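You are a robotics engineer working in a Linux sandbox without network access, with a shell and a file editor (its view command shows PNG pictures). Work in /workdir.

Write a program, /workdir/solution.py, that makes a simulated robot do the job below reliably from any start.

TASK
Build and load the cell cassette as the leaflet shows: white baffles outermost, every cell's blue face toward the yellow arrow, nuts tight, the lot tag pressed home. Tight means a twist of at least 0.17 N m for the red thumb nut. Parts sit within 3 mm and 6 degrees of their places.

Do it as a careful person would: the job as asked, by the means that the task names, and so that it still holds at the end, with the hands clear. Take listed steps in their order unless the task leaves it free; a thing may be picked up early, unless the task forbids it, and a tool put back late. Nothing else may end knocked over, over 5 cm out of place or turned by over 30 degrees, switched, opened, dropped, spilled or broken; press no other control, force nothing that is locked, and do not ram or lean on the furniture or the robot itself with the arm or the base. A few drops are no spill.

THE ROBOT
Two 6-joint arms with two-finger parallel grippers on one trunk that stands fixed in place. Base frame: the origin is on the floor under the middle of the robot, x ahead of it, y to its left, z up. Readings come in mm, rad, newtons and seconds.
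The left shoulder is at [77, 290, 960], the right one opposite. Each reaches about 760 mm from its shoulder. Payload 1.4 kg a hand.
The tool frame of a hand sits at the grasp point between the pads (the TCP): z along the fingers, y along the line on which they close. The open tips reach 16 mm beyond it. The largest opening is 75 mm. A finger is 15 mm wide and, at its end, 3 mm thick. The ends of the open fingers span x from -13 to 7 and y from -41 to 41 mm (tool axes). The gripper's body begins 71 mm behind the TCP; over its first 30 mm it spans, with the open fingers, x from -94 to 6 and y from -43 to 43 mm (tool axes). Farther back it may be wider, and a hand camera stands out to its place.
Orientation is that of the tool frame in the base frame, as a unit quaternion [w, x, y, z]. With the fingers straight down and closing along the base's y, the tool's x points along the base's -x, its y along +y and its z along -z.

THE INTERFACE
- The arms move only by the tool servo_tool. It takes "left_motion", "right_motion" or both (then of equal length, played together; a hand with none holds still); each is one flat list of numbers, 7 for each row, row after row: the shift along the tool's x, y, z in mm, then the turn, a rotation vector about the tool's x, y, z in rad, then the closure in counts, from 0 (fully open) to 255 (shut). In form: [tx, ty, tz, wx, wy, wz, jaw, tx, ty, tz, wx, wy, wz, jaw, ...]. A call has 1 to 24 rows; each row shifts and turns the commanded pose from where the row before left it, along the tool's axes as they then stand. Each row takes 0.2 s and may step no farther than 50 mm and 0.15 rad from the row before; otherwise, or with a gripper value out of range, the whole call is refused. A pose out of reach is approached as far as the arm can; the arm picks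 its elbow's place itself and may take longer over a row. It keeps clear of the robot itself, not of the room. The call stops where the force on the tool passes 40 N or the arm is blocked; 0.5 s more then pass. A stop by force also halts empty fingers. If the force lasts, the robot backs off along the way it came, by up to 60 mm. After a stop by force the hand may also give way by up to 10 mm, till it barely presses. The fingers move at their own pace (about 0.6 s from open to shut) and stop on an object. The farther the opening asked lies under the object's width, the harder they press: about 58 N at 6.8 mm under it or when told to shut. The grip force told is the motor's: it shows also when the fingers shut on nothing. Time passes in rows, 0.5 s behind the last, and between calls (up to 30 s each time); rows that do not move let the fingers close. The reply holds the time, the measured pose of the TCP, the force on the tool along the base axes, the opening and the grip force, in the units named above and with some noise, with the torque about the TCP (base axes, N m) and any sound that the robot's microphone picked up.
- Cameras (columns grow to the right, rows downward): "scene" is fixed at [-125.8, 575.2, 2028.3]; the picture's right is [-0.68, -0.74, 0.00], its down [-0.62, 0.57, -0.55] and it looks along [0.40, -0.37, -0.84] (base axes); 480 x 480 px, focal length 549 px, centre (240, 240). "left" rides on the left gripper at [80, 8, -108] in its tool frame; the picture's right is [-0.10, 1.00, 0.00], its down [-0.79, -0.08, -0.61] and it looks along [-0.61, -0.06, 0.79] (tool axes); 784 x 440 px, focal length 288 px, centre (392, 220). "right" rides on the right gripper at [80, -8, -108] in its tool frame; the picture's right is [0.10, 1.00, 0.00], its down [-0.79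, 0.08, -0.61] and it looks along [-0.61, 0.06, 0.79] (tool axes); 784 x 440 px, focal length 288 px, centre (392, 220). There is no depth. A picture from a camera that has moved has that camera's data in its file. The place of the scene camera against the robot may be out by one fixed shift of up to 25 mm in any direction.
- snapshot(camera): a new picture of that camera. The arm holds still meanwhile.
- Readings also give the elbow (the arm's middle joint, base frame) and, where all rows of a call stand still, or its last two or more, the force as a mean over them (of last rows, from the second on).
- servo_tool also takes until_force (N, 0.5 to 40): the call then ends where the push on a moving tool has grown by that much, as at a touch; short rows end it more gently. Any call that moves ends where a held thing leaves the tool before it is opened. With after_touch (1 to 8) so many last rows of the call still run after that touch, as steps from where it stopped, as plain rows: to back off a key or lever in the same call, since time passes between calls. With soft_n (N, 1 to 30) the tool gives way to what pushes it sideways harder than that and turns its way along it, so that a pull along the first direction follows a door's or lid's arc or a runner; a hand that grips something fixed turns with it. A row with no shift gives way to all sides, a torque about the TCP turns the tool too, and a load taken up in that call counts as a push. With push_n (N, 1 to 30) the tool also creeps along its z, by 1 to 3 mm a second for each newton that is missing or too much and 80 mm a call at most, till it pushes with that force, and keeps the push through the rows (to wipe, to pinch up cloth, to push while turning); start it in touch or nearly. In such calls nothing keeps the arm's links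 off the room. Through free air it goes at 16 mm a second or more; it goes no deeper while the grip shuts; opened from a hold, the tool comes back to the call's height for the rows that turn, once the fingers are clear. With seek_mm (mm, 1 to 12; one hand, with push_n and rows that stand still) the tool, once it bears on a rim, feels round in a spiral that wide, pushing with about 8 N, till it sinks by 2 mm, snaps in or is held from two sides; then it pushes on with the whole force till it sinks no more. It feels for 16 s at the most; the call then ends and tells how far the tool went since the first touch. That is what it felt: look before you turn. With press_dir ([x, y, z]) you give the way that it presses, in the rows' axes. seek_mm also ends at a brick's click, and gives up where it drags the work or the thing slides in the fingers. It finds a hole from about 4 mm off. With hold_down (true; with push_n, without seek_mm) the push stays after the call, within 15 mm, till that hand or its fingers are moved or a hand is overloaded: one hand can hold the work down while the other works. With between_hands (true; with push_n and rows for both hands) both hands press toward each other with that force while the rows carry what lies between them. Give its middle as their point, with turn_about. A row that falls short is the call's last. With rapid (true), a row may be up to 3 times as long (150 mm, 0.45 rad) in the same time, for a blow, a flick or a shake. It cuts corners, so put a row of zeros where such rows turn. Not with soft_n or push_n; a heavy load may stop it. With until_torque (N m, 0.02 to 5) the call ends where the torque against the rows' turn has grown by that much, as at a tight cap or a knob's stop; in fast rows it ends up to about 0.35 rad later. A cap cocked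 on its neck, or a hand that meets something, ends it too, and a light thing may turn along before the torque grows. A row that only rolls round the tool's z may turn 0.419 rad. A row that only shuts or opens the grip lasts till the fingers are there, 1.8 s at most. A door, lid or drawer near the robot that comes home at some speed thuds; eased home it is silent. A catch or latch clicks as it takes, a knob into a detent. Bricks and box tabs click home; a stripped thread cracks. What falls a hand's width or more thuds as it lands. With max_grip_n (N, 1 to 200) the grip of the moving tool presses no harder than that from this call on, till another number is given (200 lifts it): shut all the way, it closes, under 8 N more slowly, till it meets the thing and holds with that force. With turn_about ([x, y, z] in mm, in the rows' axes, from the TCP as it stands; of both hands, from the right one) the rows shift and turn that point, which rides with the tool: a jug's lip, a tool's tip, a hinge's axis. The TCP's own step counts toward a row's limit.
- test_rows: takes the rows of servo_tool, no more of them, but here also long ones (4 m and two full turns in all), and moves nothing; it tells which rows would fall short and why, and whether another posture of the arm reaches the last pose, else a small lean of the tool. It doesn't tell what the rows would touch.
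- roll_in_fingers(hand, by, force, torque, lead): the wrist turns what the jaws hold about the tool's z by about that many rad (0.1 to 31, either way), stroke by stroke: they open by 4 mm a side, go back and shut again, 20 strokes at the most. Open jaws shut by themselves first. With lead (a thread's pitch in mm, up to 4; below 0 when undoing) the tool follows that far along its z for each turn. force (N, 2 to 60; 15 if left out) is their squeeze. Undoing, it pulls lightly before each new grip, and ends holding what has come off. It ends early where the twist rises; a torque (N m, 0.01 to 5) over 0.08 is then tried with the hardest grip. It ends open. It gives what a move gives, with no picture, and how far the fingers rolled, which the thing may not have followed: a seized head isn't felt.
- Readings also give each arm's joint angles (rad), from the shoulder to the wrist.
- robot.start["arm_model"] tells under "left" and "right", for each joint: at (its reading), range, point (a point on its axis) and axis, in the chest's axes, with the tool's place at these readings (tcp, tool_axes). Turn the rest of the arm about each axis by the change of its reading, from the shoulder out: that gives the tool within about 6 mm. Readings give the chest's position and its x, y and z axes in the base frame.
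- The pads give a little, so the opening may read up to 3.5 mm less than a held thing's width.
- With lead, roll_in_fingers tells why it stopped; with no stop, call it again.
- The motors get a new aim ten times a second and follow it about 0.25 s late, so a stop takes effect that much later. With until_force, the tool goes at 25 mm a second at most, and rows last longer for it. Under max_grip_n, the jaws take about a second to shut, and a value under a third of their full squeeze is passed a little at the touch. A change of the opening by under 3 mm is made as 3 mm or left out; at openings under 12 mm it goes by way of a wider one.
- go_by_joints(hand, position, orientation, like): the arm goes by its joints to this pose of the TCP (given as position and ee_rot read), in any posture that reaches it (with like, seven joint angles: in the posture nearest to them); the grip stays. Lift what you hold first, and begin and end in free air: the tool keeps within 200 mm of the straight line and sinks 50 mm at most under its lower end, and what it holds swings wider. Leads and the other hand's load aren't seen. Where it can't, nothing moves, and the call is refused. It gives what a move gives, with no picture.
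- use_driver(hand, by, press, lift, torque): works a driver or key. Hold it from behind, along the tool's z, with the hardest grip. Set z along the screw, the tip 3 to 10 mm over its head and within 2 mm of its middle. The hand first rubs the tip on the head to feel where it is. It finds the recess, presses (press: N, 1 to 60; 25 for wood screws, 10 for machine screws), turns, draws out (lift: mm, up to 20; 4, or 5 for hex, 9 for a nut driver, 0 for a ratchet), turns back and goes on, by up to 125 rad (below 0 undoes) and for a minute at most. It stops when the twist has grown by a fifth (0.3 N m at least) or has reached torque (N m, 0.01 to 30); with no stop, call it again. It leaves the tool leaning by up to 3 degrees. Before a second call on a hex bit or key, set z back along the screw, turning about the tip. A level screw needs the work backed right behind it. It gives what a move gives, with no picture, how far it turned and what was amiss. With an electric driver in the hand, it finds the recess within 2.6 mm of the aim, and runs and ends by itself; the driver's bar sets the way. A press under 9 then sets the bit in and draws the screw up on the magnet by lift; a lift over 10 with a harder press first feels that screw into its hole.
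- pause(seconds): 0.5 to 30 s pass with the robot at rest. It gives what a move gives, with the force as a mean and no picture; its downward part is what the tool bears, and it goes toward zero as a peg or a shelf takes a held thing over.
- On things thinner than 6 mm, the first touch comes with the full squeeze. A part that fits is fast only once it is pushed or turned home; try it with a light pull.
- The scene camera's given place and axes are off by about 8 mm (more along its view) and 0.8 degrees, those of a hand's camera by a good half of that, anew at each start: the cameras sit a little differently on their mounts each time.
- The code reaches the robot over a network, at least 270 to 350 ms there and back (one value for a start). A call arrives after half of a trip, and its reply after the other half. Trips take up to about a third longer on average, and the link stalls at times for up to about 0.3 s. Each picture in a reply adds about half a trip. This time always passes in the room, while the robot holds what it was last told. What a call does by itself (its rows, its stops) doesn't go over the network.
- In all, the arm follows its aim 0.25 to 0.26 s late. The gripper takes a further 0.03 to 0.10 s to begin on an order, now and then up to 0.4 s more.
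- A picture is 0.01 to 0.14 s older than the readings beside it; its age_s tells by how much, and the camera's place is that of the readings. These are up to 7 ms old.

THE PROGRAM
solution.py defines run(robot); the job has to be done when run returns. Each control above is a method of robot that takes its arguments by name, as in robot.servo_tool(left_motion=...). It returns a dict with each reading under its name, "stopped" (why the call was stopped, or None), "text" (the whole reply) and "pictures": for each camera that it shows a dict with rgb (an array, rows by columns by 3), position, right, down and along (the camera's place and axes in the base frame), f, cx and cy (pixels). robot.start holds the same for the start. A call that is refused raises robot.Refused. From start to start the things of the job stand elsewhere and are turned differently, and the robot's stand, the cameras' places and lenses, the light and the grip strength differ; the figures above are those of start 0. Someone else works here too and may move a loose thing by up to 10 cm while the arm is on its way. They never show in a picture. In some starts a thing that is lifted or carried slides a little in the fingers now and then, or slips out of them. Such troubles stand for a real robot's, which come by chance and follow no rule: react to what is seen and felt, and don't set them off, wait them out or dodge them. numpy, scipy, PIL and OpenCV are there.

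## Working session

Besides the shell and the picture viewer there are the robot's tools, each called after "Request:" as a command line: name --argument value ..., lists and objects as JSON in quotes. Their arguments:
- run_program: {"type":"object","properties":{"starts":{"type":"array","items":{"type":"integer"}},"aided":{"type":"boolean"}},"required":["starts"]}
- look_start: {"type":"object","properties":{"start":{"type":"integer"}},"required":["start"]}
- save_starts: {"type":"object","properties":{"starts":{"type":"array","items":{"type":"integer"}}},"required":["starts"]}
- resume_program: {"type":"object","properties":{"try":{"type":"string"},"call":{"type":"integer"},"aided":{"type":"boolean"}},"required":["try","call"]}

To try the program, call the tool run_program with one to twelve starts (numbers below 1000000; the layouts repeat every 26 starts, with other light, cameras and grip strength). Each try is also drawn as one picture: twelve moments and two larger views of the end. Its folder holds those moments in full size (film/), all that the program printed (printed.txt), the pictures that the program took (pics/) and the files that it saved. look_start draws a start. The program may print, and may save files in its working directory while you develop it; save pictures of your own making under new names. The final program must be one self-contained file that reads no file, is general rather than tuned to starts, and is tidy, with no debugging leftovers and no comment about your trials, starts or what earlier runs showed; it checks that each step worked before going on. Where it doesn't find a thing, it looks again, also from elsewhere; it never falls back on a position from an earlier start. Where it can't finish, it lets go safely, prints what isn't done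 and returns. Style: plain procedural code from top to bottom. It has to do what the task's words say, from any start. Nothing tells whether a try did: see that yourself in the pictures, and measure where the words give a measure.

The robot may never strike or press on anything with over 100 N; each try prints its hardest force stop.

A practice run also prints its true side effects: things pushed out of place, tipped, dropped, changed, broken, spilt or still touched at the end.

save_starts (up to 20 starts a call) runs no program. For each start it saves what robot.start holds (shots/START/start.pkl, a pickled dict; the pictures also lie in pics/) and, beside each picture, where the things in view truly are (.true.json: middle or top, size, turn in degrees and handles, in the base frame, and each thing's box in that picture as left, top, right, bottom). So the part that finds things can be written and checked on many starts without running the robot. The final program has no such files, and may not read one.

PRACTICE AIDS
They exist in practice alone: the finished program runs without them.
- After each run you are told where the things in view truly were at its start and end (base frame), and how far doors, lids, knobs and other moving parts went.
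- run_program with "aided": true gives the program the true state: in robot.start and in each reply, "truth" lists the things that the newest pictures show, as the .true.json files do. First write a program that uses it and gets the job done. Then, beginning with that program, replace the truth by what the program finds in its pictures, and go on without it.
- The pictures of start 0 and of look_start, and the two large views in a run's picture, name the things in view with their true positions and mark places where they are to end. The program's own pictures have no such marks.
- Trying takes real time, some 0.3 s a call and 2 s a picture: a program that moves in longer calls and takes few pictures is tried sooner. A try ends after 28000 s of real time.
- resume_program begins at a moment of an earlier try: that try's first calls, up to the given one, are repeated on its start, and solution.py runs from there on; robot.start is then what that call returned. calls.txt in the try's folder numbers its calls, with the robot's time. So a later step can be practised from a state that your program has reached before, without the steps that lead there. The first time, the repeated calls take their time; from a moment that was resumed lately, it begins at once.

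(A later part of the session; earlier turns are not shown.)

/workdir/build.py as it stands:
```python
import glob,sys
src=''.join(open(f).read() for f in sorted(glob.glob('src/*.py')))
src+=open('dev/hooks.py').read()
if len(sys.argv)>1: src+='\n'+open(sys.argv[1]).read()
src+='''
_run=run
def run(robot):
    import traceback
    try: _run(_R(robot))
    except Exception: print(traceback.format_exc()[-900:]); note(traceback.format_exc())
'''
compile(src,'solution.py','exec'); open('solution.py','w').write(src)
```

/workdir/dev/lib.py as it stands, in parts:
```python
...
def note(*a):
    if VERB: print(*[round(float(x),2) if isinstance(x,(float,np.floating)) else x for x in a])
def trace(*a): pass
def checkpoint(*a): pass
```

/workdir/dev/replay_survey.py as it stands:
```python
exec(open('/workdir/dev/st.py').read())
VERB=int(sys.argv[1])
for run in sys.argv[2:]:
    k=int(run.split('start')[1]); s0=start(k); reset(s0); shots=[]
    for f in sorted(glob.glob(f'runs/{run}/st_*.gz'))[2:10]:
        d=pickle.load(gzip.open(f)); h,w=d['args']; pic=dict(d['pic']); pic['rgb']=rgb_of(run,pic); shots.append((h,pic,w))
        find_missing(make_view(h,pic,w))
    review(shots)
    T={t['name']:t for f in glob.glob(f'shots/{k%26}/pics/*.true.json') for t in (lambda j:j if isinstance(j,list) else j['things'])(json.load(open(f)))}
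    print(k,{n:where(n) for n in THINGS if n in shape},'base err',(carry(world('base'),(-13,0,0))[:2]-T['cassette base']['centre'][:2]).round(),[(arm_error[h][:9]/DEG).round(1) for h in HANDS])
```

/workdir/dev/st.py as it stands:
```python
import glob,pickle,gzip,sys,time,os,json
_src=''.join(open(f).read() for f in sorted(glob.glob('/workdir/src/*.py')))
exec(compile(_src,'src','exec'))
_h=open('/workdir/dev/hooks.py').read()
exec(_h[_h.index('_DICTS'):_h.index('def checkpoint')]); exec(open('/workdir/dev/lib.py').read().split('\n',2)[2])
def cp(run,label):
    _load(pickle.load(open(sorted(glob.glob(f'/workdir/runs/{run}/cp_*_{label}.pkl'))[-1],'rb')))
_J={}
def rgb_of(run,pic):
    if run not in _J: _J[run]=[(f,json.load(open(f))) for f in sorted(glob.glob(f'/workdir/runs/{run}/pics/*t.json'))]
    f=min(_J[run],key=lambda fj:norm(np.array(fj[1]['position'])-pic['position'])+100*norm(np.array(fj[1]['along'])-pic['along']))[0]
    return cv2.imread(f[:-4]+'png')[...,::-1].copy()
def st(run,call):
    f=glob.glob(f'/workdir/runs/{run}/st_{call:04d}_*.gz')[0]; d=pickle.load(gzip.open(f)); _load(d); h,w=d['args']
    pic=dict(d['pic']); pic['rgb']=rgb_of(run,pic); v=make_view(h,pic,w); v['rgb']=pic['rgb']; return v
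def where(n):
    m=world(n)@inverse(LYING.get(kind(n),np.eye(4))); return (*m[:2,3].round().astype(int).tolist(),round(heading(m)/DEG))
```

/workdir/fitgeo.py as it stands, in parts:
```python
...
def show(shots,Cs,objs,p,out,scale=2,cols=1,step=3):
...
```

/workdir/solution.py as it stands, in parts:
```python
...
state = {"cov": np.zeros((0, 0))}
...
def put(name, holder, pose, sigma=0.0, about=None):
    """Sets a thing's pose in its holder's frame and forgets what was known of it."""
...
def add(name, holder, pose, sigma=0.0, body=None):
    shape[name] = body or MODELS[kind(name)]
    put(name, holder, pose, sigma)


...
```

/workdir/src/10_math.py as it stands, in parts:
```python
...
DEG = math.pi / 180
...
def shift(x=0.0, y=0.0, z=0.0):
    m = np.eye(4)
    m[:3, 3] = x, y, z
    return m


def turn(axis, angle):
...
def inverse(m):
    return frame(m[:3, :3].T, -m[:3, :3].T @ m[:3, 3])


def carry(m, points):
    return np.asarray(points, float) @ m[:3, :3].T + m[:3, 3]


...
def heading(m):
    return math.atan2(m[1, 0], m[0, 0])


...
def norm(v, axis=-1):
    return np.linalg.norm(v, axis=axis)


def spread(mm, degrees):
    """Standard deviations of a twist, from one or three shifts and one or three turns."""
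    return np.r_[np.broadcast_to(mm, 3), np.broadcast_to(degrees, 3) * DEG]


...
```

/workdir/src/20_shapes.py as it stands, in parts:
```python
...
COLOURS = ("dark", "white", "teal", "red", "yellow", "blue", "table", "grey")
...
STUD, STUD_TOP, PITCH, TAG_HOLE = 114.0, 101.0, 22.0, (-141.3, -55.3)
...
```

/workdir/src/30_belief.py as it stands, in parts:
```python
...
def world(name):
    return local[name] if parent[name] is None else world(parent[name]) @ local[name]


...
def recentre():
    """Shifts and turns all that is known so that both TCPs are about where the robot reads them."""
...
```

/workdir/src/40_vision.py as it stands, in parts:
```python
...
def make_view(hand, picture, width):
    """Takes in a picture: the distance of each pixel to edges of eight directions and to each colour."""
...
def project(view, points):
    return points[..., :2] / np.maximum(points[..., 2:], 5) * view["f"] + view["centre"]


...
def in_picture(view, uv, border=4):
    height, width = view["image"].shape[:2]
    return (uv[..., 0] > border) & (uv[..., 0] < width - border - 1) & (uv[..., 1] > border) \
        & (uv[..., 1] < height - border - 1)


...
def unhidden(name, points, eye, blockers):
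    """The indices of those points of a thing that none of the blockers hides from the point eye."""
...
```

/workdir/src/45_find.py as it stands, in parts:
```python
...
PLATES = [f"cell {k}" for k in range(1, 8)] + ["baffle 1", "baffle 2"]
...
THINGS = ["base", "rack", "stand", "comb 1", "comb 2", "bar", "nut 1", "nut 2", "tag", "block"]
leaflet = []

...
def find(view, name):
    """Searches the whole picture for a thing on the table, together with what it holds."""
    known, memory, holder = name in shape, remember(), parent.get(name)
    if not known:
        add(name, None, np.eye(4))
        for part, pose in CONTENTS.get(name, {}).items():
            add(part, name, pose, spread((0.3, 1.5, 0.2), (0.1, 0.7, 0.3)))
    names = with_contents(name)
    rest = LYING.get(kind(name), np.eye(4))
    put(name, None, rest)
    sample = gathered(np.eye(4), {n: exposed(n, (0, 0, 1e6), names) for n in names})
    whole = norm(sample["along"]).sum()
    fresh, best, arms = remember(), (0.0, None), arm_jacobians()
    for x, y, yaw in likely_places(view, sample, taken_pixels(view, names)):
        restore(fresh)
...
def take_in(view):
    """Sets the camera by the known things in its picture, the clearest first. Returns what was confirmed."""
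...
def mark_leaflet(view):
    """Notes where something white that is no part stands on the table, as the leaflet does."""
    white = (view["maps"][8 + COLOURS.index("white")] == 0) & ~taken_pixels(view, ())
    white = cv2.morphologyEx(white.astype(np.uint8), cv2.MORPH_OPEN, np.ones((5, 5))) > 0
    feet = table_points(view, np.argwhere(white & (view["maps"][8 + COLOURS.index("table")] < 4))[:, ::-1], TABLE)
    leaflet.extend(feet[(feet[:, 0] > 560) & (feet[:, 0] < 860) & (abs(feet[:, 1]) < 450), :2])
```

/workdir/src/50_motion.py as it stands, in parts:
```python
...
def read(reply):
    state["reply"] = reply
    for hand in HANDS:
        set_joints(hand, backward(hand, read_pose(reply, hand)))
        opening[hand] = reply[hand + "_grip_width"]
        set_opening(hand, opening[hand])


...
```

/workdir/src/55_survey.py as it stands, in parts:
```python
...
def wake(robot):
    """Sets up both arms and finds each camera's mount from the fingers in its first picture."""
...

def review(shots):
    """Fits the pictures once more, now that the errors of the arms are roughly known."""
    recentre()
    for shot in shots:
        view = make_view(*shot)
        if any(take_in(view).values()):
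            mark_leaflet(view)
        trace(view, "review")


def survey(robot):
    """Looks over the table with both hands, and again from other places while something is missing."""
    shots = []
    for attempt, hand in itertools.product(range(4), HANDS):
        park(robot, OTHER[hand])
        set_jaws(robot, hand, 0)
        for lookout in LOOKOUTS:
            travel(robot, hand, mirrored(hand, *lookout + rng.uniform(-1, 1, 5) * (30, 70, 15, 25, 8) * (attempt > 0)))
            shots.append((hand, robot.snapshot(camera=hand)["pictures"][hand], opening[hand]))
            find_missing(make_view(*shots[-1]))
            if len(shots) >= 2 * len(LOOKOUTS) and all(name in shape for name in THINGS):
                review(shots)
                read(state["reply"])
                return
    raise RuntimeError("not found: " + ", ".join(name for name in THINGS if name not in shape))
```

```bash
cd /workdir && python - <<'E'
s=open('src/45_find.py').read()
s+='''

def count_blue(view):
    """For both faces of the plate in each slot of the rack: how many spots look blue, and how many show."""
    counts, camera = np.zeros((9, 2, 2)), world(view["hand"] + " eye")
    eye = carry(inverse(world("rack")), camera[:3, 3])
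    for slot, (face, k) in itertools.product(range(9), enumerate((-1, 1))):
        spots = np.array(list(itertools.product([PITCH * (slot - 4) + 3 * k], range(-54, 55, 9), range(30, 68, 6))))
        if (eye - spots[0])[0] * k > 0.2 * norm(eye - spots[0]):
            spots = spots[unhidden("rack", spots, camera[:3, 3], shape)]
            uv = project(view, carry(inverse(camera) @ world("rack"), spots)).round().astype(int)
            u, v = uv[in_picture(view, uv)].T
            counts[slot, face] = (view["maps"][8 + COLOURS.index("blue"), v, u] < 1.2).sum(), len(u)
    return counts


def sort_plates(counts):
    """The seven plates with a blue face are the cells. Returns whether the colours were clear."""
    blue = counts[..., 0] / (counts[..., 1] + 5)
    order = np.argsort(-blue.max(1))
    note("blue", blue.T.ravel())
    for name, slot in zip(PLATES, order):
        put(name, "rack", shift(PITCH * (slot - 4), 0, 8) @ turn(Z, math.pi * blue[slot].argmax()), IN_SLOT)
    return blue[order[6]].max() > 2 * blue[order[7]].max() + 0.1
'''
s=s.replace("add(part, name, pose, spread((0.3, 1.5, 0.2), (0.1, 0.7, 0.3)))","add(part, name, pose, IN_SLOT)").replace("leaflet = []","IN_SLOT = spread((0.3, 1.5, 0.2), (0.1, 0.7, 0.3))\nleaflet = []")
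open('src/45_find.py','w').write(s)
s=open('src/55_survey.py').read()
s=s.replace('''    recentre()
    for shot in shots:
        view = make_view(*shot)
        if any(take_in(view).values()):
            mark_leaflet(view)
        trace(view, "review")
''','''    recentre()
    leaflet.clear()
    counts = np.zeros((9, 2, 2))
    for shot in shots:
        view = make_view(*shot)
        if any(take_in(view).values()):
            mark_leaflet(view)
            counts += count_blue(view)
        trace(view, "review")
    read(state["reply"])
    return sort_plates(counts)
''').replace('''all(name in shape for name in THINGS):
                review(shots)
                read(state["reply"])
                return
    raise RuntimeError("not found: " + ", ".join(name for name in THINGS if name not in shape))''','''all(name in shape for name in THINGS) and review(shots):
                return
    raise RuntimeError("not found: " + (", ".join(name for name in THINGS if name not in shape) or "seven blue faces"))''')
open('src/55_survey.py','w').write(s)
s=open('dev/replay_survey.py').read()
s=s.replace("    review(shots)","    VERB=1; print(review(shots)); VERB=int(sys.argv[1])")
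open('dev/replay_survey.py','w').write(s)
open('exp/survey.py','w').write('''def run(robot):
    wake(robot); survey(robot); checkpoint('survey')
    print({n:(*world(n)[:2,3].round().astype(int).tolist(),round(heading(world(n))/DEG)) for n in THINGS})
''')
E
export OMP_NUM_THREADS=1 OPENBLAS_NUM_THREADS=1; time (python dev/replay_survey.py 0 013_start{0,1} & python dev/replay_survey.py 0 013_start{2,3}; wait) | cut -c1-220; python build.py exp/survey.py
```

```text
blue [0.94 0.   0.71 0.94 0.88 0.83 0.97 0.   0.   0.   0.   0.   0.   0.   0.   0.   0.   0.  ]
False
0 {'base': (484, 54, -97), 'rack': (519, -238, 1), 'stand': (470, 398, -93), 'comb 1': (428, 283, 7), 'comb 2': (540, 499, -169), 'bar': (286, -7, -88), 'nut 1': (319, -320, 14), 'nut 2': (298, -224, -169), 'tag': (578, 
blue [0.74 0.8  0.83 0.94 0.93 0.94 0.89 0.   0.   0.   0.   0.   0.   0.   0.   0.   0.   0.  ]
True
1 {'base': (463, -41, -88), 'rack': (487, -293, 7), 'stand': (493, 294, 95), 'comb 1': (437, 149, 3), 'comb 2': (471, 203, -4), 'bar': (310, -42, -93), 'nut 1': (323, -206, -113), 'nut 2': (341, -354, 75), 'tag': (567, 4
blue [0.91 0.88 0.89 0.9  0.95 0.95 0.96 0.   0.   0.   0.   0.   0.   0.   0.   0.   0.   0.  ]
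True
2 {'base': (494, 51, 96), 'rack': (528, -244, 4), 'stand': (534, 383, -86), 'comb 1': (550, 241, -171), 'comb 2': (509, 298, 0), 'bar': (349, 129, 89), 'nut 1': (380, -177, 70), 'nut 2': (325, -101, 32), 'tag': (350, 303
blue [0.   0.   0.   0.   0.   0.   0.   0.   0.   0.   0.   0.94 0.94 0.92 0.92 0.9  0.89 0.98]
True
3 {'base': (473, 56, -81), 'rack': (535, -213, 172), 'stand': (626, 459, -93), 'comb 1': (579, 352, 5), 'comb 2': (515, 289, 0), 'bar': (322, 348, -86), 'nut 1': (378, -209, 51), 'nut 2': (365, -269, 142), 'tag': (350, 3
real	0m57.016s
user	1m39.378s
sys	0m1.287s
```

```bash
cd /workdir && sed -i 's/PITCH \* (slot - 4) + 3 \* k\]/PITCH * (slot - 4) + 4.5 * k]/; s/range(30, 68, 6))))/range(30, 67, 4))))/' src/45_find.py && python build.py exp/survey.py && echo ok
```

```text
ok
```

Request:
run_program --starts '[0,4,5,6,7,8,9,10,11,12,13,14]'

```text
start 0: the program ran to its end; ended at 63 s after 18 calls; force stops 0; side effects: none; picture: runs/015_start0/film.png
truly, at the start (base frame, mm): cassette base middle [483.0, 70.0, 790.0], turned -96.0 degrees; end plate middle [465.0, 427.0, 781.0], turned -92.0 degrees; side comb middle [423.0, 285.0, 747.0], turned 8.0 degrees; end plate middle [463.0, 373.0, 781.0], turned -92.0 degrees; side comb middle [532.0, 502.0, 747.0], turned -168.0 degrees; baffle plate middle [587.0, -232.0, 780.0], turned -89.0 degrees; half-cut solar cell middle [433.0, -236.0, 780.0], turned -89.0 degrees; half-cut solar cell middle [455.0, -235.0, 780.0], turned -89.0 degrees; half-cut solar cell middle [477.0, -235.0, 780.0], turned -89.0 degrees; half-cut solar cell middle [499.0, -234.0, 780.0], turned -89.0 degrees; half-cut solar cell middle [521.0, -234.0, 780.0], turned -89.0 degrees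; half-cut solar cell middle [543.0, -233.0, 780.0], turned -89.0 degrees; half-cut solar cell middle [565.0, -233.0, 780.0], turned -89.0 degrees; baffle plate middle [609.0, -232.0, 780.0], turned -89.0 degrees; locking bar middle [285.0, -7.0, 745.0], turned -87.0 degrees; red thumb nut middle [323.0, -318.0, 747.0], turned -87.0 degrees
truly, at the end (base frame, mm): cassette base middle [483.0, 70.0, 790.0], turned -96.0 degrees; end plate middle [465.0, 427.0, 781.0], turned -92.0 degrees; side comb middle [423.0, 285.0, 747.0], turned 8.0 degrees; end plate middle [463.0, 373.0, 781.0], turned -92.0 degrees; side comb middle [532.0, 502.0, 747.0], turned -168.0 degrees; baffle plate middle [587.0, -232.0, 780.0], turned -89.0 degrees; half-cut solar cell middle [433.0, -236.0, 780.0], turned -89.0 degrees; half-cut solar cell middle [455.0, -235.0, 780.0], turned -89.0 degrees; half-cut solar cell middle [477.0, -235.0, 780.0], turned -89.0 degrees; half-cut solar cell middle [499.0, -234.0, 780.0], turned -89.0 degrees; half-cut solar cell middle [521.0, -234.0, 780.0], turned -89.0 degrees; half-cut solar cell middle [543.0, -233.0, 780.0], turned -89.0 degrees; half-cut solar cell middle [565.0, -233.0, 780.0], turned -89.0 degrees; baffle plate middle [609.0, -232.0, 780.0], turned -89.0 degrees; locking bar middle [285.0, -7.0, 745.0], turned -87.0 degrees; red thumb nut middle [323.0, -318.0, 747.0], turned -87.0 degrees
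{'base': (484, 56, -96), 'rack': (521, -236, 1), 'stand': (469, 399, -93), 'comb 1': (427, 285, 8), 'comb 2': (538, 501, -169), 'bar': (287, -7, 92), 'nut 1': (322, -319, -150), 'nut 2': (300, -223, 2), 'tag': (578, 272, 76), 'block': (344, 370, 89)}

start 4: the program ran to its end; ended at 54 s after 18 calls; force stops 0; side effects: none; picture: runs/015_start4/film.png
truly, at the start (base frame, mm): cassette base middle [492.0, 126.0, 790.0], turned -93.0 degrees; end plate middle [512.0, 484.0, 781.0], turned -88.0 degrees; side comb middle [530.0, 313.0, 747.0], turned 0.0 degrees; end plate middle [514.0, 430.0, 781.0], turned -88.0 degrees; side comb middle [576.0, 363.0, 747.0], turned 2.0 degrees; baffle plate middle [608.0, -185.0, 780.0], turned -109.0 degrees; half-cut solar cell middle [462.0, -136.0, 780.0], turned -109.0 degrees; half-cut solar cell middle [483.0, -143.0, 780.0], turned -109.0 degrees; half-cut solar cell middle [504.0, -150.0, 780.0], turned -109.0 degrees; half-cut solar cell middle [525.0, -157.0, 780.0], turned -109.0 degrees; half-cut solar cell middle [545.0, -164.0, 780.0], turned -109.0 degrees; half-cut solar cell middle [566.0, -171.0, 780.0], turned -109.0 degrees; half-cut solar cell middle [587.0, -178.0, 780.0], turned -109.0 degrees; baffle plate middle [629.0, -192.0, 780.0], turned -109.0 degrees; locking bar middle [365.0, 133.0, 745.0], turned -91.0 degrees; red thumb nut middle [339.0, -173.0, 747.0], turned -101.0 degrees
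truly, at the end (base frame, mm): cassette base middle [492.0, 126.0, 790.0], turned -93.0 degrees; end plate middle [512.0, 484.0, 781.0], turned -88.0 degrees; side comb middle [530.0, 313.0, 747.0], turned 0.0 degrees; end plate middle [514.0, 430.0, 781.0], turned -88.0 degrees; side comb middle [576.0, 363.0, 747.0], turned 2.0 degrees; baffle plate middle [608.0, -185.0, 780.0], turned -109.0 degrees; half-cut solar cell middle [462.0, -136.0, 780.0], turned -109.0 degrees; half-cut solar cell middle [483.0, -143.0, 780.0], turned -109.0 degrees; half-cut solar cell middle [504.0, -150.0, 780.0], turned -109.0 degrees; half-cut solar cell middle [525.0, -157.0, 780.0], turned -109.0 degrees; half-cut solar cell middle [545.0, -164.0, 780.0], turned -109.0 degrees; half-cut solar cell middle [566.0, -171.0, 780.0], turned -109.0 degrees; half-cut solar cell middle [587.0, -178.0, 780.0], turned -109.0 degrees; baffle plate middle [629.0, -192.0, 780.0], turned -109.0 degrees; locking bar middle [365.0, 133.0, 745.0], turned -91.0 degrees; red thumb nut middle [339.0, -173.0, 747.0], turned -101.0 degrees
{'base': (491, 113, -94), 'rack': (542, -165, -19), 'stand': (515, 458, 91), 'comb 1': (531, 314, 0), 'comb 2': (578, 364, 2), 'bar': (364, 135, 89), 'nut 1': (335, -172, -161), 'nut 2': (681, 73, -17), 'tag': (540, 546, -174), 'block': (392, 422, -1)}

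start 5: the program ran to its end; ended at 48 s after 18 calls; force stops 0; side effects: none; picture: runs/015_start5/film.png
truly, at the start (base frame, mm): cassette base middle [485.0, -8.0, 790.0], turned -80.0 degrees; end plate middle [537.0, 356.0, 781.0], turned -88.0 degrees; side comb middle [484.0, 200.0, 747.0], turned 175.0 degrees; end plate middle [539.0, 302.0, 781.0], turned -88.0 degrees; side comb middle [644.0, 475.0, 747.0], turned 171.0 degrees; baffle plate middle [535.0, -270.0, 780.0], turned -78.0 degrees; half-cut solar cell middle [384.0, -301.0, 780.0], turned -78.0 degrees; half-cut solar cell middle [406.0, -297.0, 780.0], turned -78.0 degrees; half-cut solar cell middle [427.0, -292.0, 780.0], turned -78.0 degrees; half-cut solar cell middle [449.0, -288.0, 780.0], turned -78.0 degrees; half-cut solar cell middle [470.0, -284.0, 780.0], turned -78.0 degrees; half-cut solar cell middle [492.0, -279.0, 780.0], turned -78.0 degrees; half-cut solar cell middle [513.0, -275.0, 780.0], turned -78.0 degrees; baffle plate middle [556.0, -266.0, 780.0], turned -78.0 degrees; locking bar middle [325.0, -27.0, 745.0], turned 91.0 degrees; red thumb nut middle [664.0, 38.0, 747.0], turned 108.0 degrees
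truly, at the end (base frame, mm): cassette base middle [485.0, -8.0, 790.0], turned -80.0 degrees; end plate middle [537.0, 356.0, 781.0], turned -88.0 degrees; side comb middle [484.0, 200.0, 747.0], turned 175.0 degrees; end plate middle [539.0, 302.0, 781.0], turned -88.0 degrees; side comb middle [644.0, 475.0, 747.0], turned 171.0 degrees; baffle plate middle [535.0, -270.0, 780.0], turned -78.0 degrees; half-cut solar cell middle [384.0, -301.0, 780.0], turned -78.0 degrees; half-cut solar cell middle [406.0, -297.0, 780.0], turned -78.0 degrees; half-cut solar cell middle [427.0, -292.0, 780.0], turned -78.0 degrees; half-cut solar cell middle [449.0, -288.0, 780.0], turned -78.0 degrees; half-cut solar cell middle [470.0, -284.0, 780.0], turned -78.0 degrees; half-cut solar cell middle [492.0, -279.0, 780.0], turned -78.0 degrees; half-cut solar cell middle [513.0, -275.0, 780.0], turned -78.0 degrees; baffle plate middle [556.0, -266.0, 780.0], turned -78.0 degrees; locking bar middle [325.0, -27.0, 745.0], turned 91.0 degrees; red thumb nut middle [664.0, 38.0, 747.0], turned 108.0 degrees
{'base': (486, -21, -80), 'rack': (468, -285, 11), 'stand': (540, 329, -88), 'comb 1': (484, 199, 175), 'comb 2': (646, 474, 171), 'bar': (324, -27, -89), 'nut 1': (623, -37, -35), 'nut 2': (663, 37, -89), 'tag': (368, 371, 122), 'block': (391, 320, 0)}

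start 6: the program ran to its end; ended at 55 s after 19 calls; force stops 0; side effects: none; picture: runs/015_start6/film.png
truly, at the start (base frame, mm): cassette base middle [419.0, -31.0, 790.0], turned -109.0 degrees; end plate middle [452.0, 371.0, 781.0], turned -104.0 degrees; side comb middle [408.0, 197.0, 747.0], turned -2.0 degrees; end plate middle [439.0, 318.0, 781.0], turned -104.0 degrees; side comb middle [383.0, 259.0, 747.0], turned 1.0 degrees; baffle plate middle [511.0, -294.0, 780.0], turned -78.0 degrees; half-cut solar cell middle [360.0, -327.0, 780.0], turned -78.0 degrees; half-cut solar cell middle [382.0, -323.0, 780.0], turned -78.0 degrees; half-cut solar cell middle [403.0, -318.0, 780.0], turned -78.0 degrees; half-cut solar cell middle [425.0, -313.0, 780.0], turned -78.0 degrees; half-cut solar cell middle [446.0, -308.0, 780.0], turned -78.0 degrees; half-cut solar cell middle [468.0, -304.0, 780.0], turned -78.0 degrees; half-cut solar cell middle [489.0, -299.0, 780.0], turned -78.0 degrees; baffle plate middle [532.0, -290.0, 780.0], turned -78.0 degrees; locking bar middle [249.0, 29.0, 745.0], turned -85.0 degrees; red thumb nut middle [284.0, -234.0, 747.0], turned 176.0 degrees
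truly, at the end (base frame, mm): cassette base middle [419.0, -31.0, 790.0], turned -109.0 degrees; end plate middle [452.0, 371.0, 781.0], turned -104.0 degrees; side comb middle [408.0, 197.0, 747.0], turned -2.0 degrees; end plate middle [439.0, 318.0, 781.0], turned -104.0 degrees; side comb middle [383.0, 259.0, 747.0], turned 1.0 degrees; baffle plate middle [511.0, -294.0, 780.0], turned -78.0 degrees; half-cut solar cell middle [360.0, -327.0, 780.0], turned -78.0 degrees; half-cut solar cell middle [382.0, -323.0, 780.0], turned -78.0 degrees; half-cut solar cell middle [403.0, -318.0, 780.0], turned -78.0 degrees; half-cut solar cell middle [425.0, -313.0, 780.0], turned -78.0 degrees; half-cut solar cell middle [446.0, -308.0, 780.0], turned -78.0 degrees; half-cut solar cell middle [468.0, -304.0, 780.0], turned -78.0 degrees; half-cut solar cell middle [489.0, -299.0, 780.0], turned -78.0 degrees; baffle plate middle [532.0, -290.0, 780.0], turned -78.0 degrees; locking bar middle [249.0, 29.0, 745.0], turned -85.0 degrees; red thumb nut middle [284.0, -234.0, 747.0], turned 176.0 degrees
{'base': (412, -46, -110), 'rack': (437, -312, 11), 'stand': (453, 342, -105), 'comb 1': (412, 195, -3), 'comb 2': (387, 258, 0), 'bar': (248, 31, -87), 'nut 1': (256, -280, 53), 'nut 2': (277, -233, -46), 'tag': (262, 398, 125), 'block': (296, 321, -91)}

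start 7: the program ran to its end; ended at 48 s after 18 calls; force stops 0; side effects: none; picture: runs/015_start7/film.png
truly, at the start (base frame, mm): cassette base middle [439.0, 101.0, 790.0], turned -84.0 degrees; end plate middle [529.0, 486.0, 781.0], turned -85.0 degrees; side comb middle [495.0, 307.0, 747.0], turned 0.0 degrees; end plate middle [534.0, 432.0, 781.0], turned -85.0 degrees; side comb middle [454.0, 350.0, 747.0], turned 1.0 degrees; baffle plate middle [567.0, -202.0, 780.0], turned -96.0 degrees; half-cut solar cell middle [414.0, -185.0, 780.0], turned -96.0 degrees; half-cut solar cell middle [435.0, -187.0, 780.0], turned -96.0 degrees; half-cut solar cell middle [457.0, -190.0, 780.0], turned -96.0 degrees; half-cut solar cell middle [479.0, -192.0, 780.0], turned -96.0 degrees; half-cut solar cell middle [501.0, -195.0, 780.0], turned -96.0 degrees; half-cut solar cell middle [523.0, -197.0, 780.0], turned -96.0 degrees; half-cut solar cell middle [545.0, -200.0, 780.0], turned -96.0 degrees; baffle plate middle [588.0, -204.0, 780.0], turned -96.0 degrees; locking bar middle [289.0, 99.0, 745.0], turned -94.0 degrees; red thumb nut middle [301.0, -208.0, 747.0], turned -78.0 degrees
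truly, at the end (base frame, mm): cassette base middle [439.0, 101.0, 790.0], turned -84.0 degrees; end plate middle [529.0, 486.0, 781.0], turned -85.0 degrees; side comb middle [495.0, 307.0, 747.0], turned 0.0 degrees; end plate middle [534.0, 432.0, 781.0], turned -85.0 degrees; side comb middle [454.0, 350.0, 747.0], turned 1.0 degrees; baffle plate middle [567.0, -202.0, 780.0], turned -96.0 degrees; half-cut solar cell middle [414.0, -185.0, 780.0], turned -96.0 degrees; half-cut solar cell middle [435.0, -187.0, 780.0], turned -96.0 degrees; half-cut solar cell middle [457.0, -190.0, 780.0], turned -96.0 degrees; half-cut solar cell middle [479.0, -192.0, 780.0], turned -96.0 degrees; half-cut solar cell middle [501.0, -195.0, 780.0], turned -96.0 degrees; half-cut solar cell middle [523.0, -197.0, 780.0], turned -96.0 degrees; half-cut solar cell middle [545.0, -200.0, 780.0], turned -96.0 degrees; baffle plate middle [588.0, -204.0, 780.0], turned -96.0 degrees; locking bar middle [289.0, 99.0, 745.0], turned -94.0 degrees; red thumb nut middle [301.0, -208.0, 747.0], turned -78.0 degrees
{'base': (442, 87, -85), 'rack': (499, -197, -7), 'stand': (539, 457, -86), 'comb 1': (460, 349, 0), 'comb 2': (501, 306, 0), 'bar': (291, 101, -95), 'nut 1': (298, -207, 150), 'nut 2': (593, 38, 10), 'tag': (282, 375, 35), 'block': (347, 421, -1)}

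start 8: the program ran to its end; ended at 52 s after 18 calls; force stops 0; side effects: none; picture: runs/015_start8/film.png
truly, at the start (base frame, mm): cassette base middle [487.0, 18.0, 790.0], turned 89.0 degrees; end plate middle [581.0, 435.0, 781.0], turned -108.0 degrees; side comb middle [656.0, 98.0, 747.0], turned -99.0 degrees; end plate middle [564.0, 384.0, 781.0], turned -108.0 degrees; side comb middle [526.0, 275.0, 747.0], turned -177.0 degrees; baffle plate middle [499.0, -239.0, 780.0], turned -74.0 degrees; half-cut solar cell middle [351.0, -282.0, 780.0], turned -74.0 degrees; half-cut solar cell middle [372.0, -276.0, 780.0], turned -74.0 degrees; half-cut solar cell middle [393.0, -270.0, 780.0], turned -74.0 degrees; half-cut solar cell middle [414.0, -264.0, 780.0], turned -74.0 degrees; half-cut solar cell middle [435.0, -258.0, 780.0], turned -74.0 degrees; half-cut solar cell middle [456.0, -251.0, 780.0], turned -74.0 degrees; half-cut solar cell middle [478.0, -245.0, 780.0], turned -74.0 degrees; baffle plate middle [520.0, -233.0, 780.0], turned -74.0 degrees; locking bar middle [335.0, 75.0, 745.0], turned -95.0 degrees; red thumb nut middle [636.0, -129.0, 747.0], turned -36.0 degrees
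truly, at the end (base frame, mm): cassette base middle [487.0, 18.0, 790.0], turned 89.0 degrees; end plate middle [581.0, 435.0, 781.0], turned -108.0 degrees; side comb middle [656.0, 98.0, 747.0], turned -99.0 degrees; end plate middle [564.0, 384.0, 781.0], turned -108.0 degrees; side comb middle [526.0, 275.0, 747.0], turned -177.0 degrees; baffle plate middle [499.0, -239.0, 780.0], turned -74.0 degrees; half-cut solar cell middle [351.0, -282.0, 780.0], turned -74.0 degrees; half-cut solar cell middle [372.0, -276.0, 780.0], turned -74.0 degrees; half-cut solar cell middle [393.0, -270.0, 780.0], turned -74.0 degrees; half-cut solar cell middle [414.0, -264.0, 780.0], turned -74.0 degrees; half-cut solar cell middle [435.0, -258.0, 780.0], turned -74.0 degrees; half-cut solar cell middle [456.0, -251.0, 780.0], turned -74.0 degrees; half-cut solar cell middle [478.0, -245.0, 780.0], turned -74.0 degrees; baffle plate middle [520.0, -233.0, 780.0], turned -74.0 degrees; locking bar middle [335.0, 75.0, 745.0], turned -95.0 degrees; red thumb nut middle [636.0, -129.0, 747.0], turned -36.0 degrees
{'base': (488, 30, 89), 'rack': (434, -259, 16), 'stand': (576, 408, -109), 'comb 1': (529, 274, -177), 'comb 2': (658, 95, -99), 'bar': (336, 75, 84), 'nut 1': (337, -115, 130), 'nut 2': (636, -131, -107), 'tag': (326, 184, -117), 'block': (393, 370, 89)}

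start 9: the program ran to its end; ended at 59 s after 18 calls; force stops 0; side effects: none; picture: runs/015_start9/film.png
truly, at the start (base frame, mm): cassette base middle [495.0, 53.0, 790.0], turned -90.0 degrees; end plate middle [631.0, 435.0, 781.0], turned -95.0 degrees; side comb middle [535.0, 235.0, 747.0], turned -4.0 degrees; end plate middle [626.0, 381.0, 781.0], turned -95.0 degrees; side comb middle [617.0, 281.0, 747.0], turned 1.0 degrees; baffle plate middle [588.0, -235.0, 780.0], turned -73.0 degrees; half-cut solar cell middle [440.0, -280.0, 780.0], turned -73.0 degrees; half-cut solar cell middle [461.0, -274.0, 780.0], turned -73.0 degrees; half-cut solar cell middle [482.0, -267.0, 780.0], turned -73.0 degrees; half-cut solar cell middle [503.0, -261.0, 780.0], turned -73.0 degrees; half-cut solar cell middle [525.0, -255.0, 780.0], turned -73.0 degrees; half-cut solar cell middle [546.0, -248.0, 780.0], turned -73.0 degrees; half-cut solar cell middle [567.0, -242.0, 780.0], turned -73.0 degrees; baffle plate middle [609.0, -229.0, 780.0], turned -73.0 degrees; locking bar middle [365.0, 97.0, 745.0], turned 97.0 degrees; red thumb nut middle [615.0, 2.0, 747.0], turned -111.0 degrees
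truly, at the end (base frame, mm): cassette base middle [495.0, 53.0, 790.0], turned -90.0 degrees; end plate middle [631.0, 435.0, 781.0], turned -95.0 degrees; side comb middle [535.0, 235.0, 747.0], turned -4.0 degrees; end plate middle [626.0, 381.0, 781.0], turned -95.0 degrees; side comb middle [617.0, 281.0, 747.0], turned 1.0 degrees; baffle plate middle [588.0, -235.0, 780.0], turned -73.0 degrees; half-cut solar cell middle [440.0, -280.0, 780.0], turned -73.0 degrees; half-cut solar cell middle [461.0, -274.0, 780.0], turned -73.0 degrees; half-cut solar cell middle [482.0, -267.0, 780.0], turned -73.0 degrees; half-cut solar cell middle [503.0, -261.0, 780.0], turned -73.0 degrees; half-cut solar cell middle [525.0, -255.0, 780.0], turned -73.0 degrees; half-cut solar cell middle [546.0, -248.0, 780.0], turned -73.0 degrees; half-cut solar cell middle [567.0, -242.0, 780.0], turned -73.0 degrees; baffle plate middle [609.0, -229.0, 780.0], turned -73.0 degrees; locking bar middle [365.0, 97.0, 745.0], turned 97.0 degrees; red thumb nut middle [615.0, 2.0, 747.0], turned -111.0 degrees
{'base': (496, 36, -91), 'rack': (523, -260, 16), 'stand': (635, 403, -96), 'comb 1': (622, 275, 0), 'comb 2': (539, 230, -5), 'bar': (366, 94, 97), 'nut 1': (615, -4, 131), 'nut 2': (368, -188, 82), 'tag': (361, 271, -158), 'block': (395, 367, 89)}

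start 10: the program ran to its end; ended at 52 s after 18 calls; force stops 0; side effects: none; picture: runs/015_start10/film.png
truly, at the start (base frame, mm): cassette base middle [556.0, 55.0, 790.0], turned 83.0 degrees; end plate middle [569.0, 436.0, 781.0], turned -112.0 degrees; side comb middle [498.0, 256.0, 747.0], turned 3.0 degrees; end plate middle [548.0, 386.0, 781.0], turned -112.0 degrees; side comb middle [504.0, 301.0, 747.0], turned 0.0 degrees; baffle plate middle [608.0, -194.0, 780.0], turned -76.0 degrees; half-cut solar cell middle [459.0, -231.0, 780.0], turned -76.0 degrees; half-cut solar cell middle [480.0, -226.0, 780.0], turned -76.0 degrees; half-cut solar cell middle [502.0, -221.0, 780.0], turned -76.0 degrees; half-cut solar cell middle [523.0, -215.0, 780.0], turned -76.0 degrees; half-cut solar cell middle [544.0, -210.0, 780.0], turned -76.0 degrees; half-cut solar cell middle [566.0, -205.0, 780.0], turned -76.0 degrees; half-cut solar cell middle [587.0, -199.0, 780.0], turned -76.0 degrees; baffle plate middle [630.0, -189.0, 780.0], turned -76.0 degrees; locking bar middle [363.0, -44.0, 745.0], turned -82.0 degrees; red thumb nut middle [380.0, -292.0, 747.0], turned -140.0 degrees
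truly, at the end (base frame, mm): cassette base middle [556.0, 55.0, 790.0], turned 83.0 degrees; end plate middle [569.0, 436.0, 781.0], turned -112.0 degrees; side comb middle [498.0, 256.0, 747.0], turned 3.0 degrees; end plate middle [548.0, 386.0, 781.0], turned -112.0 degrees; side comb middle [504.0, 301.0, 747.0], turned 0.0 degrees; baffle plate middle [608.0, -194.0, 780.0], turned -76.0 degrees; half-cut solar cell middle [459.0, -231.0, 780.0], turned -76.0 degrees; half-cut solar cell middle [480.0, -226.0, 780.0], turned -76.0 degrees; half-cut solar cell middle [502.0, -221.0, 780.0], turned -76.0 degrees; half-cut solar cell middle [523.0, -215.0, 780.0], turned -76.0 degrees; half-cut solar cell middle [544.0, -210.0, 780.0], turned -76.0 degrees; half-cut solar cell middle [566.0, -205.0, 780.0], turned -76.0 degrees; half-cut solar cell middle [587.0, -199.0, 780.0], turned -76.0 degrees; baffle plate middle [630.0, -189.0, 780.0], turned -76.0 degrees; locking bar middle [363.0, -44.0, 745.0], turned -82.0 degrees; red thumb nut middle [380.0, -292.0, 747.0], turned -140.0 degrees
{'base': (559, 67, 83), 'rack': (544, -212, 14), 'stand': (562, 411, 67), 'comb 1': (506, 300, -1), 'comb 2': (500, 256, 2), 'bar': (363, -44, -82), 'nut 1': (378, -293, 58), 'nut 2': (387, -230, 131), 'tag': (368, 429, 117), 'block': (393, 371, -91)}

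start 11: the program ran to its end; ended at 57 s after 18 calls; force stops 0; side effects: none; picture: runs/015_start11/film.png
truly, at the start (base frame, mm): cassette base middle [530.0, -63.0, 790.0], turned -76.0 degrees; end plate middle [575.0, 318.0, 781.0], turned -76.0 degrees; side comb middle [490.0, 127.0, 747.0], turned -1.0 degrees; end plate middle [589.0, 266.0, 781.0], turned -76.0 degrees; side comb middle [464.0, 199.0, 747.0], turned 3.0 degrees; baffle plate middle [576.0, -372.0, 780.0], turned -100.0 degrees; half-cut solar cell middle [424.0, -344.0, 780.0], turned -100.0 degrees; half-cut solar cell middle [446.0, -348.0, 780.0], turned -100.0 degrees; half-cut solar cell middle [467.0, -352.0, 780.0], turned -100.0 degrees; half-cut solar cell middle [489.0, -356.0, 780.0], turned -100.0 degrees; half-cut solar cell middle [511.0, -360.0, 780.0], turned -100.0 degrees; half-cut solar cell middle [532.0, -364.0, 780.0], turned -100.0 degrees; half-cut solar cell middle [554.0, -368.0, 780.0], turned -100.0 degrees; baffle plate middle [597.0, -375.0, 780.0], turned -100.0 degrees; locking bar middle [340.0, -43.0, 745.0], turned -97.0 degrees; red thumb nut middle [752.0, -265.0, 747.0], turned -24.0 degrees
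truly, at the end (base frame, mm): cassette base middle [530.0, -63.0, 790.0], turned -76.0 degrees; end plate middle [575.0, 318.0, 781.0], turned -76.0 degrees; side comb middle [490.0, 127.0, 747.0], turned -1.0 degrees; end plate middle [589.0, 266.0, 781.0], turned -76.0 degrees; side comb middle [464.0, 199.0, 747.0], turned 3.0 degrees; baffle plate middle [576.0, -372.0, 780.0], turned -100.0 degrees; half-cut solar cell middle [424.0, -344.0, 780.0], turned -100.0 degrees; half-cut solar cell middle [446.0, -348.0, 780.0], turned -100.0 degrees; half-cut solar cell middle [467.0, -352.0, 780.0], turned -100.0 degrees; half-cut solar cell middle [489.0, -356.0, 780.0], turned -100.0 degrees; half-cut solar cell middle [511.0, -360.0, 780.0], turned -100.0 degrees; half-cut solar cell middle [532.0, -364.0, 780.0], turned -100.0 degrees; half-cut solar cell middle [554.0, -368.0, 780.0], turned -100.0 degrees; baffle plate middle [597.0, -375.0, 780.0], turned -100.0 degrees; locking bar middle [340.0, -43.0, 745.0], turned -97.0 degrees; red thumb nut middle [752.0, -265.0, 747.0], turned -24.0 degrees
{'base': (534, -78, -76), 'rack': (509, -363, -11), 'stand': (587, 289, 104), 'comb 1': (493, 125, -2), 'comb 2': (467, 197, 3), 'bar': (342, -45, -97), 'nut 1': (750, -269, 59), 'nut 2': (374, -244, -119), 'tag': (620, 409, -6), 'block': (394, 269, 0)}

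start 12: the program ran to its end; ended at 52 s after 18 calls; force stops 0; side effects: none; picture: runs/015_start12/film.png
truly, at the start (base frame, mm): cassette base middle [493.0, 109.0, 790.0], turned 70.0 degrees; end plate middle [531.0, 481.0, 781.0], turned -63.0 degrees; side comb middle [460.0, 299.0, 747.0], turned 0.0 degrees; end plate middle [556.0, 433.0, 781.0], turned -63.0 degrees; side comb middle [510.0, 356.0, 747.0], turned 179.0 degrees; baffle plate middle [571.0, -152.0, 780.0], turned -88.0 degrees; half-cut solar cell middle [417.0, -157.0, 780.0], turned -88.0 degrees; half-cut solar cell middle [439.0, -157.0, 780.0], turned -88.0 degrees; half-cut solar cell middle [461.0, -156.0, 780.0], turned -88.0 degrees; half-cut solar cell middle [483.0, -155.0, 780.0], turned -88.0 degrees; half-cut solar cell middle [505.0, -154.0, 780.0], turned -88.0 degrees; half-cut solar cell middle [527.0, -153.0, 780.0], turned -88.0 degrees; half-cut solar cell middle [549.0, -153.0, 780.0], turned -88.0 degrees; baffle plate middle [593.0, -151.0, 780.0], turned -88.0 degrees; locking bar middle [291.0, 55.0, 745.0], turned -89.0 degrees; red thumb nut middle [357.0, -198.0, 747.0], turned -151.0 degrees
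truly, at the end (base frame, mm): cassette base middle [493.0, 109.0, 790.0], turned 70.0 degrees; end plate middle [531.0, 481.0, 781.0], turned -63.0 degrees; side comb middle [460.0, 299.0, 747.0], turned 0.0 degrees; end plate middle [556.0, 433.0, 781.0], turned -63.0 degrees; side comb middle [510.0, 356.0, 747.0], turned 179.0 degrees; baffle plate middle [571.0, -152.0, 780.0], turned -88.0 degrees; half-cut solar cell middle [417.0, -157.0, 780.0], turned -88.0 degrees; half-cut solar cell middle [439.0, -157.0, 780.0], turned -88.0 degrees; half-cut solar cell middle [461.0, -156.0, 780.0], turned -88.0 degrees; half-cut solar cell middle [483.0, -155.0, 780.0], turned -88.0 degrees; half-cut solar cell middle [505.0, -154.0, 780.0], turned -88.0 degrees; half-cut solar cell middle [527.0, -153.0, 780.0], turned -88.0 degrees; half-cut solar cell middle [549.0, -153.0, 780.0], turned -88.0 degrees; baffle plate middle [593.0, -151.0, 780.0], turned -88.0 degrees; locking bar middle [291.0, 55.0, 745.0], turned -89.0 degrees; red thumb nut middle [357.0, -198.0, 747.0], turned -151.0 degrees
{'base': (499, 122, 71), 'rack': (509, -155, 2), 'stand': (543, 459, -63), 'comb 1': (460, 300, 0), 'comb 2': (510, 357, 180), 'bar': (293, 55, 91), 'nut 1': (295, -219, 160), 'nut 2': (361, -200, -164), 'tag': (288, 337, -115), 'block': (339, 420, -90)}

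start 13: the program ran to its end; ended at 50 s after 18 calls; force stops 0; side effects: none; picture: runs/015_start13/film.png
truly, at the start (base frame, mm): cassette base middle [450.0, 123.0, 790.0], turned -89.0 degrees; end plate middle [486.0, 481.0, 781.0], turned -78.0 degrees; side comb middle [629.0, 164.0, 747.0], turned -93.0 degrees; end plate middle [497.0, 429.0, 781.0], turned -78.0 degrees; side comb middle [390.0, 349.0, 747.0], turned -8.0 degrees; baffle plate middle [584.0, -200.0, 780.0], turned -89.0 degrees; half-cut solar cell middle [430.0, -202.0, 780.0], turned -89.0 degrees; half-cut solar cell middle [452.0, -202.0, 780.0], turned -89.0 degrees; half-cut solar cell middle [474.0, -202.0, 780.0], turned -89.0 degrees; half-cut solar cell middle [496.0, -201.0, 780.0], turned -89.0 degrees; half-cut solar cell middle [518.0, -201.0, 780.0], turned -89.0 degrees; half-cut solar cell middle [540.0, -201.0, 780.0], turned -89.0 degrees; half-cut solar cell middle [562.0, -200.0, 780.0], turned -89.0 degrees; baffle plate middle [606.0, -200.0, 780.0], turned -89.0 degrees; locking bar middle [572.0, 136.0, 745.0], turned 89.0 degrees; red thumb nut middle [294.0, 101.0, 747.0], turned -150.0 degrees
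truly, at the end (base frame, mm): cassette base middle [450.0, 123.0, 790.0], turned -89.0 degrees; end plate middle [486.0, 481.0, 781.0], turned -78.0 degrees; side comb middle [629.0, 164.0, 747.0], turned -93.0 degrees; end plate middle [497.0, 429.0, 781.0], turned -78.0 degrees; side comb middle [390.0, 349.0, 747.0], turned -8.0 degrees; baffle plate middle [584.0, -200.0, 780.0], turned -89.0 degrees; half-cut solar cell middle [430.0, -202.0, 780.0], turned -89.0 degrees; half-cut solar cell middle [452.0, -202.0, 780.0], turned -89.0 degrees; half-cut solar cell middle [474.0, -202.0, 780.0], turned -89.0 degrees; half-cut solar cell middle [496.0, -201.0, 780.0], turned -89.0 degrees; half-cut solar cell middle [518.0, -201.0, 780.0], turned -89.0 degrees; half-cut solar cell middle [540.0, -201.0, 780.0], turned -89.0 degrees; half-cut solar cell middle [562.0, -200.0, 780.0], turned -89.0 degrees; baffle plate middle [606.0, -200.0, 780.0], turned -89.0 degrees; locking bar middle [572.0, 136.0, 745.0], turned 89.0 degrees; red thumb nut middle [294.0, 101.0, 747.0], turned -150.0 degrees
{'base': (451, 109, -89), 'rack': (517, -204, 0), 'stand': (495, 454, 102), 'comb 1': (392, 349, -8), 'comb 2': (631, 162, -93), 'bar': (574, 134, -92), 'nut 1': (294, 102, 157), 'nut 2': (475, -56, -63), 'tag': (482, 596, -14), 'block': (343, 420, -1)}

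start 14: the program ran to its end; ended at 59 s after 18 calls; force stops 0; side effects: none; picture: runs/015_start14/film.png
truly, at the start (base frame, mm): cassette base middle [596.0, -44.0, 790.0], turned 2.0 degrees; end plate middle [565.0, 260.0, 781.0], turned -90.0 degrees; side comb middle [489.0, 127.0, 747.0], turned 14.0 degrees; end plate middle [565.0, 206.0, 781.0], turned -90.0 degrees; side comb middle [571.0, 380.0, 747.0], turned 8.0 degrees; baffle plate middle [604.0, -348.0, 780.0], turned -73.0 degrees; half-cut solar cell middle [457.0, -393.0, 780.0], turned -73.0 degrees; half-cut solar cell middle [478.0, -387.0, 780.0], turned -73.0 degrees; half-cut solar cell middle [499.0, -380.0, 780.0], turned -73.0 degrees; half-cut solar cell middle [520.0, -374.0, 780.0], turned -73.0 degrees; half-cut solar cell middle [541.0, -367.0, 780.0], turned -73.0 degrees; half-cut solar cell middle [562.0, -361.0, 780.0], turned -73.0 degrees; half-cut solar cell middle [583.0, -354.0, 780.0], turned -73.0 degrees; baffle plate middle [625.0, -341.0, 780.0], turned -73.0 degrees; locking bar middle [408.0, -72.0, 745.0], turned -92.0 degrees; red thumb nut middle [465.0, -183.0, 747.0], turned 111.0 degrees
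truly, at the end (base frame, mm): cassette base middle [596.0, -44.0, 790.0], turned 2.0 degrees; end plate middle [565.0, 260.0, 781.0], turned -90.0 degrees; side comb middle [489.0, 127.0, 747.0], turned 14.0 degrees; end plate middle [565.0, 206.0, 781.0], turned -90.0 degrees; side comb middle [571.0, 380.0, 747.0], turned 8.0 degrees; baffle plate middle [604.0, -348.0, 780.0], turned -73.0 degrees; half-cut solar cell middle [457.0, -393.0, 780.0], turned -73.0 degrees; half-cut solar cell middle [478.0, -387.0, 780.0], turned -73.0 degrees; half-cut solar cell middle [499.0, -380.0, 780.0], turned -73.0 degrees; half-cut solar cell middle [520.0, -374.0, 780.0], turned -73.0 degrees; half-cut solar cell middle [541.0, -367.0, 780.0], turned -73.0 degrees; half-cut solar cell middle [562.0, -361.0, 780.0], turned -73.0 degrees; half-cut solar cell middle [583.0, -354.0, 780.0], turned -73.0 degrees; baffle plate middle [625.0, -341.0, 780.0], turned -73.0 degrees; locking bar middle [408.0, -72.0, 745.0], turned -92.0 degrees; red thumb nut middle [465.0, -183.0, 747.0], turned 111.0 degrees
{'base': (609, -40, 2), 'rack': (545, -366, 18), 'stand': (562, 237, -90), 'comb 1': (566, 384, 9), 'comb 2': (487, 129, 15), 'bar': (408, -70, -92), 'nut 1': (466, -181, -121), 'nut 2': (495, -229, 123), 'tag': (741, 144, -82), 'block': (437, 222, -89)}
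```

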